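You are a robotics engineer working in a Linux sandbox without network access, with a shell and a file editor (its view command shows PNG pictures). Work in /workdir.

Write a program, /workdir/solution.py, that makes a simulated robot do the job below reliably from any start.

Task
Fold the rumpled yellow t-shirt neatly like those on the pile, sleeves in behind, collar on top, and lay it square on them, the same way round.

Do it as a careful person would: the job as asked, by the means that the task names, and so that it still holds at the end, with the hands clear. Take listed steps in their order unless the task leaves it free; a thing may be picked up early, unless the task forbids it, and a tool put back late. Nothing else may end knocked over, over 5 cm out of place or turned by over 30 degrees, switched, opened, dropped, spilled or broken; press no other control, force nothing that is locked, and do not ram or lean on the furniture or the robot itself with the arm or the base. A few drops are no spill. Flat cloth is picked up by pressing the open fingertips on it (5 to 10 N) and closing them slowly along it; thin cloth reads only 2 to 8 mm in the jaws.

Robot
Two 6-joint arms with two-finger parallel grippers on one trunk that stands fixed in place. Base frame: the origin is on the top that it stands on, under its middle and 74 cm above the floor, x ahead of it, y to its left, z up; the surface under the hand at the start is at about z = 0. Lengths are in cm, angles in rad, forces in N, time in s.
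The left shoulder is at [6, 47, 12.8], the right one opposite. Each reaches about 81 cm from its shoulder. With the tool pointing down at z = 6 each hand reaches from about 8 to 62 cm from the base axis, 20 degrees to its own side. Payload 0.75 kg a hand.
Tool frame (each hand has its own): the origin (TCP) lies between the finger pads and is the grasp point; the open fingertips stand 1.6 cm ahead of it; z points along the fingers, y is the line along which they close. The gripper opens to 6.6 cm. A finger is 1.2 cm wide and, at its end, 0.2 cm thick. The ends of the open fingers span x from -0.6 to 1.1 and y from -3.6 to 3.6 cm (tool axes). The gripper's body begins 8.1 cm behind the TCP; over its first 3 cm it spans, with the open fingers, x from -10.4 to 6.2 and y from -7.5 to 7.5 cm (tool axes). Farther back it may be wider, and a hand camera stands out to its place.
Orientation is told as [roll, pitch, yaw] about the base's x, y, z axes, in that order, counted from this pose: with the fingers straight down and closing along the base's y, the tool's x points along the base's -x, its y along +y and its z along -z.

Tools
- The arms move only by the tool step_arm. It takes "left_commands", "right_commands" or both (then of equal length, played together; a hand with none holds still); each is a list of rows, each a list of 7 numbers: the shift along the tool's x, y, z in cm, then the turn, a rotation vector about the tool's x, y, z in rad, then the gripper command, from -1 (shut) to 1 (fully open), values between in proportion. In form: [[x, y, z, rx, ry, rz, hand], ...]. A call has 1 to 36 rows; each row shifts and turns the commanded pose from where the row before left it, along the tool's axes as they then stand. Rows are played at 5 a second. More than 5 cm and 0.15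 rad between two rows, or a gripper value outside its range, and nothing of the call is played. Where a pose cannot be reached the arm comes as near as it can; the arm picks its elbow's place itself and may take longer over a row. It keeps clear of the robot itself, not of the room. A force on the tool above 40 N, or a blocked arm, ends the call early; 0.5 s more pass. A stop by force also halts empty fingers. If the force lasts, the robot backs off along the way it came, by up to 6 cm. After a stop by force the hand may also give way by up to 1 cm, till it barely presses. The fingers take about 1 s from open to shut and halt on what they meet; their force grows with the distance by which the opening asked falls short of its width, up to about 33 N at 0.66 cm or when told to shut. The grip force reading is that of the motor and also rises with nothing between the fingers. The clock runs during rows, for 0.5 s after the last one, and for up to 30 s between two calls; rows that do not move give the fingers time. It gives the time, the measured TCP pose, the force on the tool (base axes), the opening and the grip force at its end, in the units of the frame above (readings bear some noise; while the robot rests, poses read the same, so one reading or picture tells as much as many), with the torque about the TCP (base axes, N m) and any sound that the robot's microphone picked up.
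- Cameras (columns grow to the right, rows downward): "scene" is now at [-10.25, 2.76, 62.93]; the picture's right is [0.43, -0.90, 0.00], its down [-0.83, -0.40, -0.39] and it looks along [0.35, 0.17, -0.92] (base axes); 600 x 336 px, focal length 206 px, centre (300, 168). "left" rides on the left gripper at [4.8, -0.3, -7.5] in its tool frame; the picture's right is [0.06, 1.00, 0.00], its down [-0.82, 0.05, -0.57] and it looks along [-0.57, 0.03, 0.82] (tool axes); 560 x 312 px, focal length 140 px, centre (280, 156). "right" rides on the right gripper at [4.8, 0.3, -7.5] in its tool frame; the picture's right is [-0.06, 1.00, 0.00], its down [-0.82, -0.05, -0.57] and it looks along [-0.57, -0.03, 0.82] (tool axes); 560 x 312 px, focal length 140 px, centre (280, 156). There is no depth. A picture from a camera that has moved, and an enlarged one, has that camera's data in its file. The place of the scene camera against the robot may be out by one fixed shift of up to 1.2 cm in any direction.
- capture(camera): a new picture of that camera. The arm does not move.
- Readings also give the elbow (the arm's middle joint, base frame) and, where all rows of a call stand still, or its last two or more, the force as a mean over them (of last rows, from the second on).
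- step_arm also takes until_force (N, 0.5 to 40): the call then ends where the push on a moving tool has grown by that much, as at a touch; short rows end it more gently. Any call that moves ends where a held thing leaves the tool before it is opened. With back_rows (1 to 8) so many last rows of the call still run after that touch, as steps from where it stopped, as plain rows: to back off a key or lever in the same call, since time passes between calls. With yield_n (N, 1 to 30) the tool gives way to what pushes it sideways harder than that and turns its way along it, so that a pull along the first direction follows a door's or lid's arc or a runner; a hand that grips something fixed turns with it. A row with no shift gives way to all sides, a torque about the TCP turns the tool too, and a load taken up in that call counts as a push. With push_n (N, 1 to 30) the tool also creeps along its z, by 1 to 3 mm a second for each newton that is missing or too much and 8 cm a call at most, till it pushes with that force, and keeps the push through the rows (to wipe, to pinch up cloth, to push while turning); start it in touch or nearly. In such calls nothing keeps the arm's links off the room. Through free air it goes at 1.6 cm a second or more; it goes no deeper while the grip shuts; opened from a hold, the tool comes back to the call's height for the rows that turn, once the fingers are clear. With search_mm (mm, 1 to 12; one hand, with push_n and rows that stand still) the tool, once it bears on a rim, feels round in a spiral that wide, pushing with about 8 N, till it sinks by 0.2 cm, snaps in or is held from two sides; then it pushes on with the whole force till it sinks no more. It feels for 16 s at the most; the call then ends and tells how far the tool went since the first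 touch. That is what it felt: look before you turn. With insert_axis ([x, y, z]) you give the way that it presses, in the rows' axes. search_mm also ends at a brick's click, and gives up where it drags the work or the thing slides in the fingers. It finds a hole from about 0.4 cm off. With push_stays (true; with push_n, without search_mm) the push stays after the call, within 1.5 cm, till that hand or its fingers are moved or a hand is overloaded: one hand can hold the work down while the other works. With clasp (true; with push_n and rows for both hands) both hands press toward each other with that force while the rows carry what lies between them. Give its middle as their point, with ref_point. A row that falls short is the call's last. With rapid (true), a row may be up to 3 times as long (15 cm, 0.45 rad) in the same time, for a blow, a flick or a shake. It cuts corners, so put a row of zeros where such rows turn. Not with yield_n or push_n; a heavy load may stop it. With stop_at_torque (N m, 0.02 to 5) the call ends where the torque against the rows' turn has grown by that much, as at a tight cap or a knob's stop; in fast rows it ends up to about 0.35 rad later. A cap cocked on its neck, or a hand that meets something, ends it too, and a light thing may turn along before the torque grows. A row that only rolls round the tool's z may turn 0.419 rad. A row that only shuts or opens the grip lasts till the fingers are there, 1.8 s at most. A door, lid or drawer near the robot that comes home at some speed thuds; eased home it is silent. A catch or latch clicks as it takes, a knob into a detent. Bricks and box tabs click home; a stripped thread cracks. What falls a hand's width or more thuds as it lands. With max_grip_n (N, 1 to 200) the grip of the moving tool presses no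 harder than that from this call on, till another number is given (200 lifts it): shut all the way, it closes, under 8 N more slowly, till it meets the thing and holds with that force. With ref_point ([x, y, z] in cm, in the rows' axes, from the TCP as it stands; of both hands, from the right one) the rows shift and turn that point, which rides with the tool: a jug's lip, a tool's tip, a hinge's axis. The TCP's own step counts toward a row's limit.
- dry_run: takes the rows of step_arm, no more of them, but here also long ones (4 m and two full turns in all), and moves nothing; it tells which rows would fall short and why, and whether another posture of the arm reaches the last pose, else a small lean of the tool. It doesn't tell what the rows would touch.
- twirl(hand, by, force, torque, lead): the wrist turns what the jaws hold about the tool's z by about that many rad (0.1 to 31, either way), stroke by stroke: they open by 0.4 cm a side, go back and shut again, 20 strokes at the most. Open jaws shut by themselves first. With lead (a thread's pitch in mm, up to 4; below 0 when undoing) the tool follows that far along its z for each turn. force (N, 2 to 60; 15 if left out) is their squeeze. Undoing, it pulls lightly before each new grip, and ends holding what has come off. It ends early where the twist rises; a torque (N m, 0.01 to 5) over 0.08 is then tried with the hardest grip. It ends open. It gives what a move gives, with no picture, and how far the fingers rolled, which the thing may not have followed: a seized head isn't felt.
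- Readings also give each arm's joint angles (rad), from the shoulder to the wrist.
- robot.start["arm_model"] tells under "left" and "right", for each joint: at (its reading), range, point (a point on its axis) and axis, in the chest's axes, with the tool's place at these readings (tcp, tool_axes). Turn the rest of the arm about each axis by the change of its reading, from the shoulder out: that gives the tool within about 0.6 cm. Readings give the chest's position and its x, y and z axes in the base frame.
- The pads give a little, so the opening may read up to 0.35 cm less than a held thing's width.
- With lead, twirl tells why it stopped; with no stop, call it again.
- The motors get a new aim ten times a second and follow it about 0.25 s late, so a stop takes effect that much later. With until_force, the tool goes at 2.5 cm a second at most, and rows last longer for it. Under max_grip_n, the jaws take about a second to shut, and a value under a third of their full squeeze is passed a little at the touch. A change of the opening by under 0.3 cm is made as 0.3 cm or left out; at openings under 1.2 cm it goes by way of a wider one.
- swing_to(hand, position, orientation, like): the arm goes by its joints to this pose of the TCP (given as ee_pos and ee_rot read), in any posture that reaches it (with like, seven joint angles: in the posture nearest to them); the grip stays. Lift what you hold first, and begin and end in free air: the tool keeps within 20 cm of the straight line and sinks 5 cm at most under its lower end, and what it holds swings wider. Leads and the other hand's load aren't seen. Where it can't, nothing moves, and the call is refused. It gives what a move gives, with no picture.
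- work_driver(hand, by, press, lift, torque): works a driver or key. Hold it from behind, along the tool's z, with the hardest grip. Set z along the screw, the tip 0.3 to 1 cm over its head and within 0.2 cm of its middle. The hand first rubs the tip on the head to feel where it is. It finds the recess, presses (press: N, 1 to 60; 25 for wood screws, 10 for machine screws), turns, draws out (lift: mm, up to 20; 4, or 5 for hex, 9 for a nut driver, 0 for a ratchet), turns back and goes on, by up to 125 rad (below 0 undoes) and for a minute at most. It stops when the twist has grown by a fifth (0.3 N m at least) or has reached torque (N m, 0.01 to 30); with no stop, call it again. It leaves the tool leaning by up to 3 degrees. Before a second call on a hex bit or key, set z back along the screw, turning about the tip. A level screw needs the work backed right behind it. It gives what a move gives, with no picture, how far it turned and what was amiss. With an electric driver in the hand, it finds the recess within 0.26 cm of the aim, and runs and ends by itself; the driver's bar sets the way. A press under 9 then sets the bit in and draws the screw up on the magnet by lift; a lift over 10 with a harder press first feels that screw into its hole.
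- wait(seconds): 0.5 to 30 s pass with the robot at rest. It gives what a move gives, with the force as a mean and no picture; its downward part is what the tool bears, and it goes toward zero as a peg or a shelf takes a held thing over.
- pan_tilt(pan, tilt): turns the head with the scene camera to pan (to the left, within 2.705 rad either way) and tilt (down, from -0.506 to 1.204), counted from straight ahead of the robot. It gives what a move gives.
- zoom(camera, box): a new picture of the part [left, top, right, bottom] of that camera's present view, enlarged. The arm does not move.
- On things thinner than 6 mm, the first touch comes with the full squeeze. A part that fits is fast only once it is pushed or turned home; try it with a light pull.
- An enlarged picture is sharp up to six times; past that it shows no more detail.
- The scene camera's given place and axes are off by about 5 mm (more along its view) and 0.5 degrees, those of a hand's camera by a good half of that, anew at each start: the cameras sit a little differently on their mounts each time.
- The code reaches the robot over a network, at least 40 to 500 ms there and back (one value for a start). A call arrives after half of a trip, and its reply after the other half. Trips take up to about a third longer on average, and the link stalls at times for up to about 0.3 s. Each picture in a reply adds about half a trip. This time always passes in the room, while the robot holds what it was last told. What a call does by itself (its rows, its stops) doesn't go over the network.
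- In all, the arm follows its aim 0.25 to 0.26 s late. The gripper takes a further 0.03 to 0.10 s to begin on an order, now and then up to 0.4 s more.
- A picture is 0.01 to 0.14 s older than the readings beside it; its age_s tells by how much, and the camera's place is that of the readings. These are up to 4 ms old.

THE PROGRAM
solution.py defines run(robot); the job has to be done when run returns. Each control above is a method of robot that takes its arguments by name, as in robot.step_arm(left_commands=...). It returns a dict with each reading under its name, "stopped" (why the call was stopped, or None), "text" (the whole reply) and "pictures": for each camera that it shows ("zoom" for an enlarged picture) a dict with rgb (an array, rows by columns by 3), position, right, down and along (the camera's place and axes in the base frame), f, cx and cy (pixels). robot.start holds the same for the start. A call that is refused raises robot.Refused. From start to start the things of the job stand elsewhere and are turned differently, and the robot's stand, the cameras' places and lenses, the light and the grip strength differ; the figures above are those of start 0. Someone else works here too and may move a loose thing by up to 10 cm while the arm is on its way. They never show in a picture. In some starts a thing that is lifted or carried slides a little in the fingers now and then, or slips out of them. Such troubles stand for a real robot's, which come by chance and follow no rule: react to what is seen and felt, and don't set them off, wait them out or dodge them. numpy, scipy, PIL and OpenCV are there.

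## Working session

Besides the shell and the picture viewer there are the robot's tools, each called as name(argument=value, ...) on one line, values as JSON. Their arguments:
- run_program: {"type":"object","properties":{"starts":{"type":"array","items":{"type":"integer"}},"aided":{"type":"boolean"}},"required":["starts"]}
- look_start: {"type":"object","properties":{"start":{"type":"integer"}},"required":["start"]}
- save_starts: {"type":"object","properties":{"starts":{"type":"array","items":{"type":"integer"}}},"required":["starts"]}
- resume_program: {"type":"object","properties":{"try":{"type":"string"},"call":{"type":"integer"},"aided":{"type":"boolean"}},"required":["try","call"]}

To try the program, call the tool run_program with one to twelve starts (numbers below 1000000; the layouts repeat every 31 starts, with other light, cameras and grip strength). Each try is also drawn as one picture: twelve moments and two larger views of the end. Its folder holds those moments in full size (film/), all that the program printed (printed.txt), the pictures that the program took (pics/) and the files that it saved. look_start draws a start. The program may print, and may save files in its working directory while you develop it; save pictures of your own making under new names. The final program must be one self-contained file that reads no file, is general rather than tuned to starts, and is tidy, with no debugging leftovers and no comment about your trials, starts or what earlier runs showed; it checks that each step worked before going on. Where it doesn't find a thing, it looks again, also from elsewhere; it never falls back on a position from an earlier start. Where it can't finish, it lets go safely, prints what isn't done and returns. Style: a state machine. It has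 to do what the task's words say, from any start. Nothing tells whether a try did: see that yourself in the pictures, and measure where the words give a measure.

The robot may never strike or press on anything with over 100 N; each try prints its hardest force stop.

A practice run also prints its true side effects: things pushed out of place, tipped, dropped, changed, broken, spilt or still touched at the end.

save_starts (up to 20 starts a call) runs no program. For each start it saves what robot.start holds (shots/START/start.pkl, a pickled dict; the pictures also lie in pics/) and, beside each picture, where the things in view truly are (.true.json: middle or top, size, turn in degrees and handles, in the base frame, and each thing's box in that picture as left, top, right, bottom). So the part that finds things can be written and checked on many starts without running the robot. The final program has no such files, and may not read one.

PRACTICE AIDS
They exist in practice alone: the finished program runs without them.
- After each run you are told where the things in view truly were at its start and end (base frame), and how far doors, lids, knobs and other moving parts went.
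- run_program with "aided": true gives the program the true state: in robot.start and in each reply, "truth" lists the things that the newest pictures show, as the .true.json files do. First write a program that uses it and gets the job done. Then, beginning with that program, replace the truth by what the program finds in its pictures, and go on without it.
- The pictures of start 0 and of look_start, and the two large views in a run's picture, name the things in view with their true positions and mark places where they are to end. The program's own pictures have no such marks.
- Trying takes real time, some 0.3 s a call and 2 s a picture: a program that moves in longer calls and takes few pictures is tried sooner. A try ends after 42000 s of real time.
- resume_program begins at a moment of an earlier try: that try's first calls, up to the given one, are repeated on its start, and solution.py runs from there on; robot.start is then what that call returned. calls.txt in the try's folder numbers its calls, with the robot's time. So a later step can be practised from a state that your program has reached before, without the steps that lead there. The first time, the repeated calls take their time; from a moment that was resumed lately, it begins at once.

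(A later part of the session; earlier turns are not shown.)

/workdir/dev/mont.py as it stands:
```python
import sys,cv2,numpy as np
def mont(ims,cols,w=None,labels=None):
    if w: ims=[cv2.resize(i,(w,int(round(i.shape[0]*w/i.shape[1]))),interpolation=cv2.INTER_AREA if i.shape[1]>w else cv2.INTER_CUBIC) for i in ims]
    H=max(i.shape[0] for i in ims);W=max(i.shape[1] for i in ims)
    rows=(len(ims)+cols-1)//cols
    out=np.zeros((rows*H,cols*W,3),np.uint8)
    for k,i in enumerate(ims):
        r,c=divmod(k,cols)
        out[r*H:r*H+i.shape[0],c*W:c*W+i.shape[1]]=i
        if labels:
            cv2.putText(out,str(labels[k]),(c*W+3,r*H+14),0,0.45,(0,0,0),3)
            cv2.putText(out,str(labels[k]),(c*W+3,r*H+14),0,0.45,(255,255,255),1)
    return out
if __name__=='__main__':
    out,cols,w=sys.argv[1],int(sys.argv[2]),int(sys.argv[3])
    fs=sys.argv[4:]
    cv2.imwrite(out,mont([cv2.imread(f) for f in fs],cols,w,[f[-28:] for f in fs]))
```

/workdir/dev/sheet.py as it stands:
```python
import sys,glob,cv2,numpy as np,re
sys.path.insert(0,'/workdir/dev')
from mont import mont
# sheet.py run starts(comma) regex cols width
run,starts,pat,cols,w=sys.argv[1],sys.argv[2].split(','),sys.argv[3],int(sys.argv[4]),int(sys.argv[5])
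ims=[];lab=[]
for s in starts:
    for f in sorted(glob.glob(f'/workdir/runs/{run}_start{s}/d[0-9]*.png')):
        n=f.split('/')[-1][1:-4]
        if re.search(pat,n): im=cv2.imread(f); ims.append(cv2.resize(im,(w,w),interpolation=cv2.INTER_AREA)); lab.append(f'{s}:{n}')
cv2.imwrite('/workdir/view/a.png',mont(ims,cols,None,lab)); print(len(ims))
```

View /workdir/view/a.png

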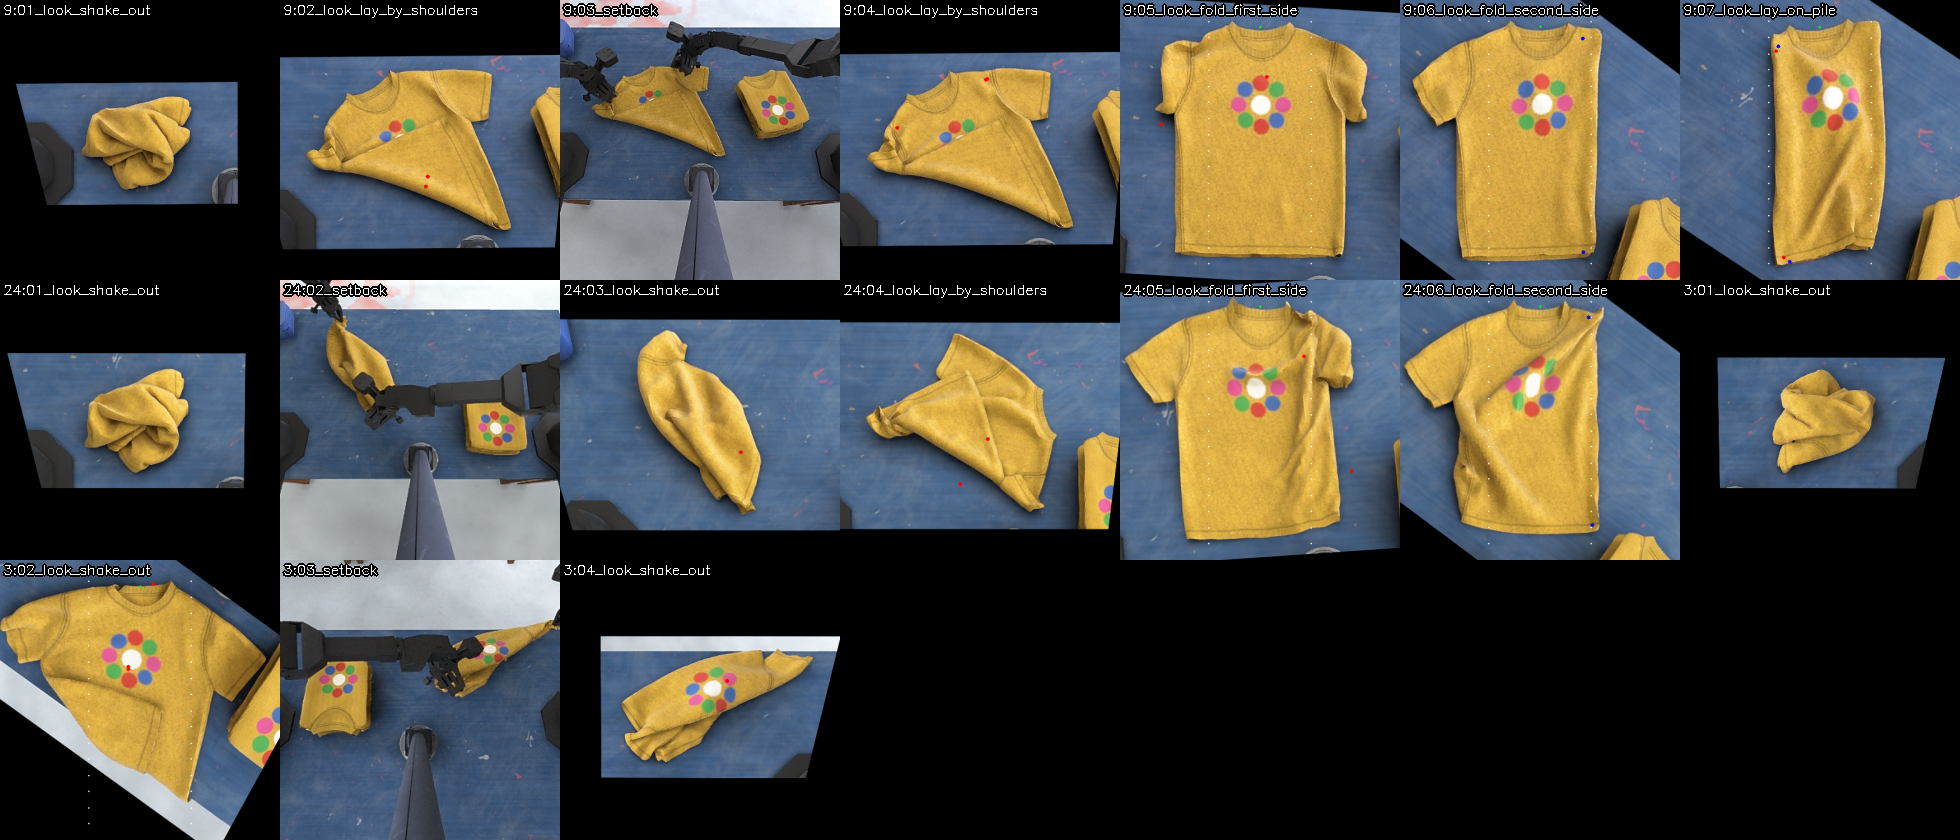

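```bash
cd /workdir; for s in 28 18 16; do echo == $s; grep -v 'carry\|strips' runs/013_start$s/log.txt | cut -c1-250; done; python dev/sheet.py 013 28,18,16,25 . 7 280
```

```text
== 28
None
[0] 0s/0 CALIBRATE
   cal [-0.6609, 0.283, 0.0398, -0.0099, 0.0005, -0.0049]
[12] 11s/55 look area 355 print 0 collar 0.31 hems [52.4]
[12] 11s/55 SHAKE_OUT
   plan [(20.3, 0.3), (22.7, 1.3)] ['left', ([32.0, 19.0], 38)] {'l': [(-61, 20), (-61, 72), (-61, 12)]}
   SLOW 15 step_arm 3.6 s sim 524 s real
     press l r=44 tilt=20 z3.0 lag-0.0 F3 > z0.0 lag0.1 F5 > z-0.1 lag0.5 F9 err [ 0.2 -0.5] w=0.47 4.9s
   SLOW 16 step_arm 3.8 s sim 391 s real
   plan [(20.0, 0.9), (34.5, 0.7)] [] {'l': [(-61, 12), (-22, 60), (-22, 12)], 'r': [(59, 35), (87, 36), (87, 12)]}
   SETBACK [22] 37s/2398 l [48.7 32.   6.3] w0.43 q[ 0.3  0.3  1.7  0.2  1.1 -0.9] | r [14.2 18.1  0.6] w3.20 q[ 1.5  0.9  1.  -0.5  0.8  0.8]
shake_out: the controller broke the call off; the robot may have moved
[23] 37s/2411 RECOVER
[32] 56s/2906 look area 588 print 0 collar 0.42 hems [17.9, 35.5]
[32] 56s/2906 SHAKE_OUT
   plan [(20.3, 0.5), (22.7, 1.6)] ['left', ([32.0, 19.0], 38)] {'l': [(-128, 10), (-98, 72), (-58, 12)]}
     press l r=30 tilt=10 z2.8 lag-0.2 F4 > z0.2 lag0.1 F10 > z0.0 lag0.2 F13 err [ 0.1 -0.3] w=0.31 8.4s
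   plan [(20.0, 0.6), (34.5, 0.4)] [] {'l': [(-58, 12), (-29, 60), (-29, 12)], 'r': [(33, 15), (63, 24), (63, 12)]}
     press r r=57 tilt=15 z2.4 lag-0.5 F3 > z0.1 lag-0.2 F6 > z0.1 lag0.1 F9 err [-0.1  0.6] w=0.32 3.7s
[51] 102s/4830 look area 1027 print 0 collar 0.32 hems [14.8, 16.5]
[51] 102s/4830 SHAKE_OUT
   plan [(20.3, 0.5), (22.7, 1.2)] ['left', ([32.0, 19.0], 38)] {'l': [(-118, 20), (-88, 72), (-58, 12)]}
     press l r=46 tilt=20 z2.4 lag-0.6 F3 > z-0.2 lag-0.7 F4 > z-0.2 lag-0.0 F8 err [ 0.6 -0.4] w=0.34 3.9s
   plan [(20.0, 0.7), (34.5, 0.5)] [] {'l': [(-58, 12), (-23, 60), (-23, 12)], 'r': [(55, 20), (90, 24), (90, 12)]}
   SLOW 62 step_arm 7.0 s sim 500 s real
     press r r=61 tilt=20 z2.1 lag-0.8 F2 > z0.1 lag-0.4 F6 > z0.2 lag-0.1 F7 err [-0.4  0.3] w=0.25 8.1s
[69] 148s/7123 look area 992 print 17 collar 0.08 hems [11.0, 21.7]
[69] 148s/7123 GIVE_UP
Not done: the shirt does not lie neatly folded on the pile.
FINISHED [69] 148s/7123 setbacks 1
== 18
None
[0] 0s/0 CALIBRATE
   cal [1.2556, -0.4286, -0.0482, 0.0061, 0.0051, 0.0012]
[12] 14s/54 look area 350 print 0 collar 0.31 hems [45.2]
[12] 14s/54 SHAKE_OUT
   plan [(76.1, 1.2), (43.9, 0.8)] ['right', ([22.0, -29.0], -68)] {'r': [(151, 35), (111, 72), (51, 12)]}
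   SLOW 16 step_arm 2.9 s sim 442 s real
     press r r=38 tilt=35 z2.8 lag-0.2 F4 > z0.7 lag0.5 F14 > z0.6 lag0.3 F10 err [0.1 0.6] w=0.67 4.5s
   SLOW 17 step_arm 4.2 s sim 432 s real
   plan [(42.9, 1.2), (69.3, 1.6)] [] {'r': [(51, 12), (36, 0), (36, 0)], 'l': [(-79, 50), (-93, 12), (-93, 12)]}
   SLOW 25 step_arm 7.1 s sim 482 s real
     press l r=72 tilt=50 z2.0 lag-0.9 F3 > z0.0 lag-0.7 F6 > z-0.0 lag-0.3 F6 err [ 0.6 -0.1] w=0.29 8.5s
[31] 69s/3501 look area 928 print 0 collar 0.27 hems [3.6, 6.8]
[31] 69s/3501 LAY_BY_SHOULDERS
   plan [(35.4, 2.5), (134.9, 643.2)] [([24.0, -11.0], -112)] {'l': [(-63, 15), (-48, 36), (-68, 36)], 'r': [(59, 10), (104, 96), (104, 12)]}
   SLOW 34 step_arm 8.1 s sim 485 s real
     press l r=56 tilt=15 z2.8 lag-0.1 F4 > z-0.2 lag-0.1 F3 > z-0.4 lag0.3 F8 err [ 0.1 -0.2] w=0.00 9.7s
     press r r=35 tilt=10 z3.2 lag0.3 F3 > z0.5 lag1.0 F17 > z0.5 lag0.9 F14 err [0.4 0.6] w=0.26 9.7s
   SLOW 37 step_arm 7.5 s sim 508 s real
     press l r=56 tilt=15 z2.3 lag-0.6 F1 > z0.3 lag-0.1 F3 > z-0.4 lag-0.2 F4 err [0.2 0. ] w=0.26 8.9s
[45] 114s/5495 look area 838 print 0 collar 0.42 hems [10.8, 12.5]
[45] 114s/5496 SHAKE_OUT
   plan [(76.1, 391.6), (43.9, 0.6)] ['right', ([22.0, -29.0], -68)] {'r': [(-20, 5), (20, 72), (30, 12)]}
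     press r r=34 tilt=5 z3.4 lag0.4 F3 > z0.2 lag0.7 F11 > z0.2 lag1.0 F16 err [0.5 0.2] w=0.29 4.6s
   plan [(42.9, 0.4), (69.3, 0.8)] [] {'r': [(30, 12), (36, 0), (36, 0)], 'l': [(-81, 10), (-96, 12), (-96, 12)]}
   SLOW 55 step_arm 6.4 s sim 333 s real
     press l r=58 tilt=10 z2.5 lag-0.4 F3 > z-0.2 lag-0.4 F3 > z-0.4 lag-0.1 F9 err [ 0.1 -0.2] w=0.16 4.3s
[63] 162s/8280 look area 759 print 13 collar 0.33 hems [20.4]
[63] 162s/8280 GIVE_UP
Not done: the shirt does not lie neatly folded on the pile.
FINISHED [63] 162s/8280 setbacks 0
== 16
None
[0] 0s/0 CALIBRATE
   cal [0.3637, -0.0494, -0.5262, 0.0045, -0.0013, 0.0092]
[12] 11s/53 look area 364 print 0 collar 0.34 hems [53.8]
[12] 11s/53 SHAKE_OUT
   plan [(2.4, 0.3), (8.1, 0.5)] ['left', ([34.0, 17.0], 38)] {'l': [(-66, 20), (-66, 72), (-56, 12)]}
   SLOW 15 step_arm 2.9 s sim 384 s real
     press l r=53 tilt=20 z3.1 lag0.1 F3 > z1.0 lag1.2 F14 > z1.0 lag0.6 F7 err [-0.  -0.5] w=0.39 4.2s
   SLOW 16 step_arm 3.9 s sim 450 s real
   plan [(2.2, 0.6), (13.1, 0.7)] [] {'l': [(-56, 12), (-20, 36), (-20, 12)], 'r': [(44, 20), (80, 24), (80, 12)]}
   SLOW 23 step_arm 7.1 s sim 521 s real
     press r r=61 tilt=20 z2.3 lag-0.6 F3 > z0.8 lag0.4 F10 > z0.7 lag-0.1 F6 err [0.1 0.2] w=0.00 8.2s
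   SLOW 26 step_arm 7.1 s sim 441 s real
     press r r=61 tilt=20 z1.1 lag-1.8 F-0 > z0.9 lag-0.7 F4 > z0.8 lag-0.8 F2 err [0.2 0.1] w=0.17 8.0s
   SETBACK [28] 59s/3029 l [47.9 19.1 32. ] w0.39 q[ 0.6  0.1  1.2 -0.1  1.2  0.2] | r [ 42.1 -23.8  32.2] w0.00 q[ 0.5  0.   1.2  0.1  1.5 -0.9]
shake_out: the cloth slipped out of the fingers
[29] 59s/3041 RECOVER
[41] 75s/3728 look area 321 print 0 collar 0.37 hems []
[41] 75s/3728 SHAKE_OUT
   plan [(2.4, 0.3), (8.1, 73.3)] ['left', ([34.0, 17.0], 38)] {'l': [(-66, 20), (-66, 72), (-56, 12)]}
   SLOW 44 step_arm 6.9 s sim 540 s real
     press l r=32 tilt=20 z3.0 lag0.0 F2 > z0.6 lag0.7 F19 > z0.5 lag0.6 F15 err [ 0.2 -0.9] w=0.34 8.2s
   plan [(2.2, 0.8), (13.1, 0.9)] [] {'l': [(-56, 12), (-23, 36), (-23, 12)], 'r': [(48, 35), (81, 24), (81, 12)]}
     press r r=66 tilt=35 z2.5 lag-0.4 F4 > z1.2 lag0.9 F9 > z1.1 lag0.1 F6 err [0.3 0.3] w=0.31 3.6s
[58] 119s/6000 look area 993 print 57 collar 0.18 hems [9.9, 20.8] | folded () len 35.2 top 2.2 hem(r 2.78 s -0.22) side-1(28.1..3.5 r 1.52 b 2.1) side1(13.6..11.6 r 0.59 b 1.8) print [  1.8 -13.7]
[58] 119s/6000 LAY_BY_SHOULDERS
   plan [(6.0, 3.4), (3.0, 2.5)] [([33.0, 4.0], -7)] {'r': [(-6, 15), (67, 48), (67, 12)], 'l': [(-108, 45), (-34, 24), (-34, 12)]}
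     press r r=31 tilt=15 z2.8 lag-0.1 F3 > z0.4 lag0.5 F18 > z0.4 lag0.5 F15 err [0.3 0.4] w=0.34 4.2s
     press l r=65 tilt=45 z2.2 lag-0.7 F2 > z1.7 lag1.1 F12 > z1.7 lag-0.2 F5 err [-0.1 -0.3] w=0.28 4.2s
24
```

View /workdir/view/a.png

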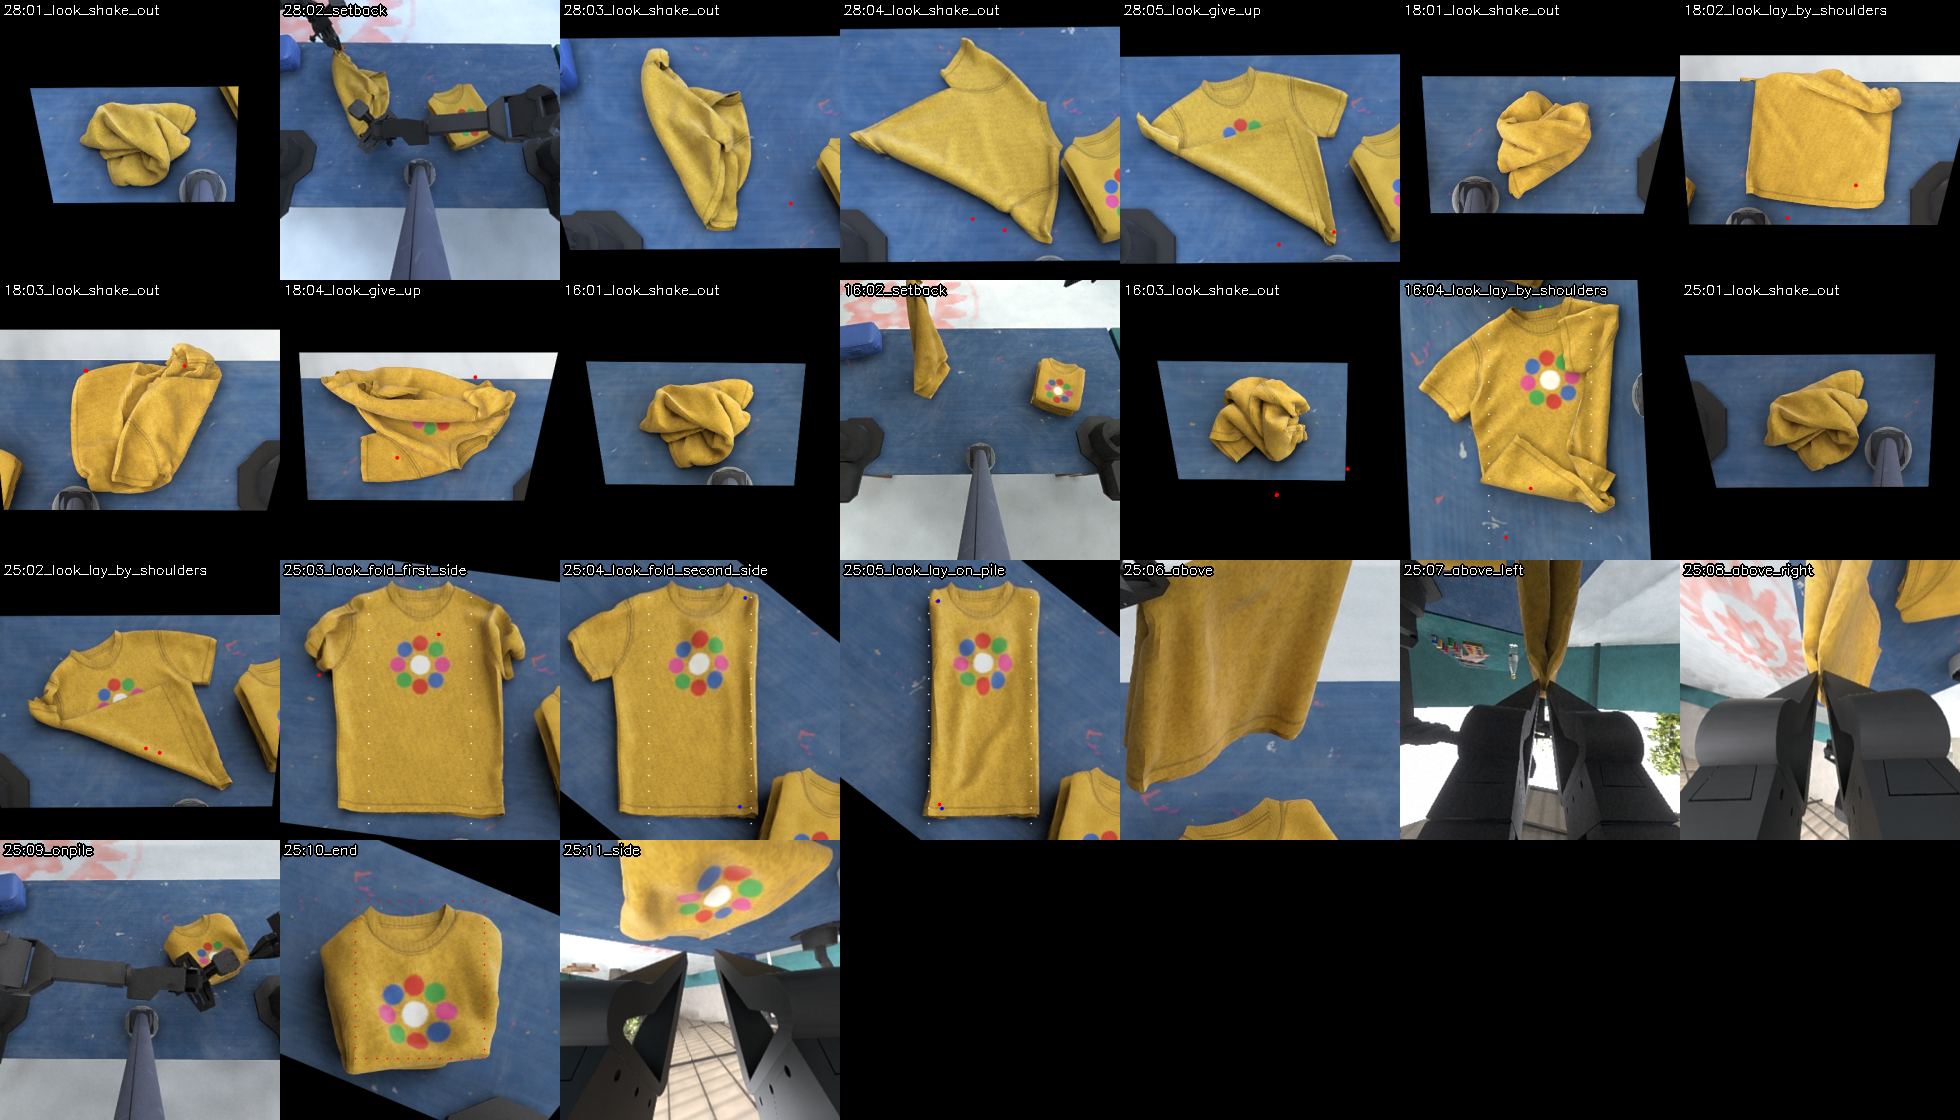

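```bash
cd /workdir; ls runs/013_start25 runs/013_start25/film runs/013_start25/pics | head -90; tail -22 runs/013_start25/log.txt | cut -c1-260; tail -12 runs/013_start25/calls.txt | cut -c1-200
```

```text
runs/013_start25:
calls.txt
d01_look_shake_out.png
d02_look_lay_by_shoulders.png
d03_look_fold_first_side.png
d04_look_fold_second_side.png
d05_look_lay_on_pile.png
d06_above.png
d07_above_left.png
d08_above_right.png
d09_onpile.png
d10_end.png
d11_side.png
film
film.png
log.txt
pics
printed.txt
solution.py

runs/013_start25/film:
00_0s.png
01_13s.png
02_32s.png
03_44s.png
04_56s.png
05_76s.png
06_93s.png
07_113s.png
08_126s.png
09_147s.png
10_172s.png
11_187s.png

runs/013_start25/pics:
000_left.json
000_left.png
000_right.json
000_right.png
000_scene.json
000_scene.png
003_scene.json
003_scene.png
005_zoom.json
005_zoom.png
006_zoom.json
006_zoom.png
009_zoom.json
009_zoom.png
010_zoom.json
010_zoom.png
012_scene.json
012_scene.png
013_zoom.json
013_zoom.png
023_scene.json
023_scene.png
024_zoom.json
024_zoom.png
037_scene.json
037_scene.png
038_zoom.json
038_zoom.png
053_scene.json
053_scene.png
054_zoom.json
054_zoom.png
067_scene.json
067_scene.png
068_zoom.json
068_zoom.png
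080_scene.json
080_scene.png
081_zoom.json
081_zoom.png
088_scene.json
088_scene.png
090_zoom.json
090_zoom.png
091_left.json
091_left.png
092_right.json
092_right.png
096_scene.json
096_scene.png
099_scene.json
099_scene.png
100_zoom.json
100_zoom.png
102_right.json
     press r r=52 tilt=0 z2.5 lag-0.4 F3 > z0.4 lag0.2 F11 > z0.4 lag0.2 F9 err [0.5 0.1] w=0.30 8.7s
     carry [55] 137s/5950 l [54.  14.3 17.2] lag[-0.2  0.2 -0.3] w0.33 q[ 0.6  0.5  1.  -0.   1.2  1.3] | r [ 24.3 -10.3  16.9] lag[ 0.1  0.1 -0.6] w0.30 q[ 1.1  0.2  1.5 -0.   1.5  0.4]
     carry [56] 139s/6079 l [45.  24.9  3.5] lag[-0.2 -0.4 -0.9] w0.33 q[ 0.5  0.4  1.6 -0.   1.2  1.2] | r [15.8 -0.2  3.8] lag[ 0.7 -0.8 -0.6] w0.30 q[ 1.4  0.5  1.4 -0.   1.2  0.7]
     carry [57] 141s/6203 l [42.2 28.8  1.5] lag[-0.2 -0.4 -0.4] w0.33 q[0.5 0.3 1.8 0.  1.  1.1] | r [12.3  4.4  0.8] lag[ 0.8 -0.7 -0.8] w0.30 q[ 1.5  0.7  1.2 -0.   1.3  0.8]
     laid [57] 141s/6203 l err[-0.  -0.   0.5] w0.33 | r err[ 0.1  0.1 -0.2] w0.30
[61] 147s/6375 look area 861 print 64 | folded (1, -1) len 42.5 top 1.1 hem(r 0.09 s 0.01) side-1(8.8..9.3 r 0.22 b 0.8) side1(10.6..11.1 r 0.12 b 0.5) print [  0.8 -13.9]
[61] 147s/6375 LAY_ON_PILE
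   plan [(0.0, 1.5)] [] {'l': [(-52, 30), (-52, 36)], 'r': [(118, 30), (118, 72)]}
     press l r=37 tilt=30 z3.8 lag0.7 F2 > z0.7 lag1.4 F16 > z0.7 lag1.3 F12 err [ 0.4 -0.8] w=0.63 4.7s
     press r r=59 tilt=30 z2.8 lag-0.3 F2 > z0.4 lag0.1 F3 > z0.1 lag0.1 F5 err [0.1 0.1] w=0.37 4.7s
     carry [66] 163s/6959 l [37.7 25.1 23.9] lag[-0.3 -0.1 -0.1] w0.59 q[ 0.4 -0.2  1.8  0.5  1.1 -0.7] | r [47.1 12.5 22.7] lag[-1.2  0.5 -1.3] w0.37 q[ 0.9  0.7  1.   0.9  0.4 -1.8]
   SLOW 68 step_arm 4.5 s sim 377 s real
     carry [68] 167s/7363 l [38.4 -6.2 29.5] lag[ 0.3  0.3 -0.7] w0.52 q[ 0.9  0.3  1.2  0.4  0.6 -0.4] | r [ 44.7 -21.5  29. ] lag[-0.1  0.4 -1.2] w0.33 q[ 0.4  0.1  1.4  0.5  1.3 -1.4]
   SLOW 72 step_arm 5.1 s sim 486 s real
     carry [72] 172s/7945 l [ 17.  -15.5  10.9] lag[ 0.9  0.4 -0.3] w0.52 q[ 1.4  0.6  1.1 -0.2  0.8  0.4] | r [ 22.7 -31.2  11.4] lag[0.1 0.1 0.2] w0.33 q[ 0.2 -0.6  2.5  0.7  1.1 -1.9]
     carry [73] 174s/8167 l [ 11.6 -17.9   7.7] lag[ 1.1  0.4 -0.6] w0.52 q[ 1.6  0.7  1.1 -0.3  0.8  0.5] | r [ 18.2 -33.2   7.9] lag[0.2 0.2 0.2] w0.33 q[ 0.1 -0.5  2.6  0.7  1.2 -2. ]
     laid [73] 174s/8167 l err[ 0.1  0.  -0.3] w0.52 | r err[ 0.1  0.1 -0.1] w0.33
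[74] 174s/8200 CHECK_PILE
   END pile [24.23, -21.54, 0.4] State.DONE
[78] 181s/8437 DONE
The shirt lies folded on the pile.
FINISHED [81] 187s/8451 setbacks 0
70 168.0 s capture
71 168.4 s capture
72 172.5 s step_arm
73 174.1 s step_arm
74 174.3 s capture
75 177.8 s step_arm
76 180.8 s step_arm
77 181.0 s capture
78 181.4 s zoom
79 183.8 s step_arm
80 184.0 s capture
81 186.9 s step_arm
```

```bash
cd /workdir; python - <<'E'
import cv2,numpy as np
d='runs/013_start25/'
a=[cv2.imread(d+'pics/'+n) for n in ('090_zoom.png','091_left.png','092_right.png','100_zoom.png','102_right.png')]
a.append(cv2.imread(d+'film/11_187s.png'))
print([x.shape for x in a])
a=[cv2.resize(x,(840,470)) for x in a]
cv2.imwrite('view/a.png',np.vstack([np.hstack(a[i:i+2]) for i in (0,2,4)]))
E
```

```text
[(336, 600, 3), (312, 560, 3), (312, 560, 3), (336, 600, 3), (312, 560, 3), (400, 640, 3)]
```

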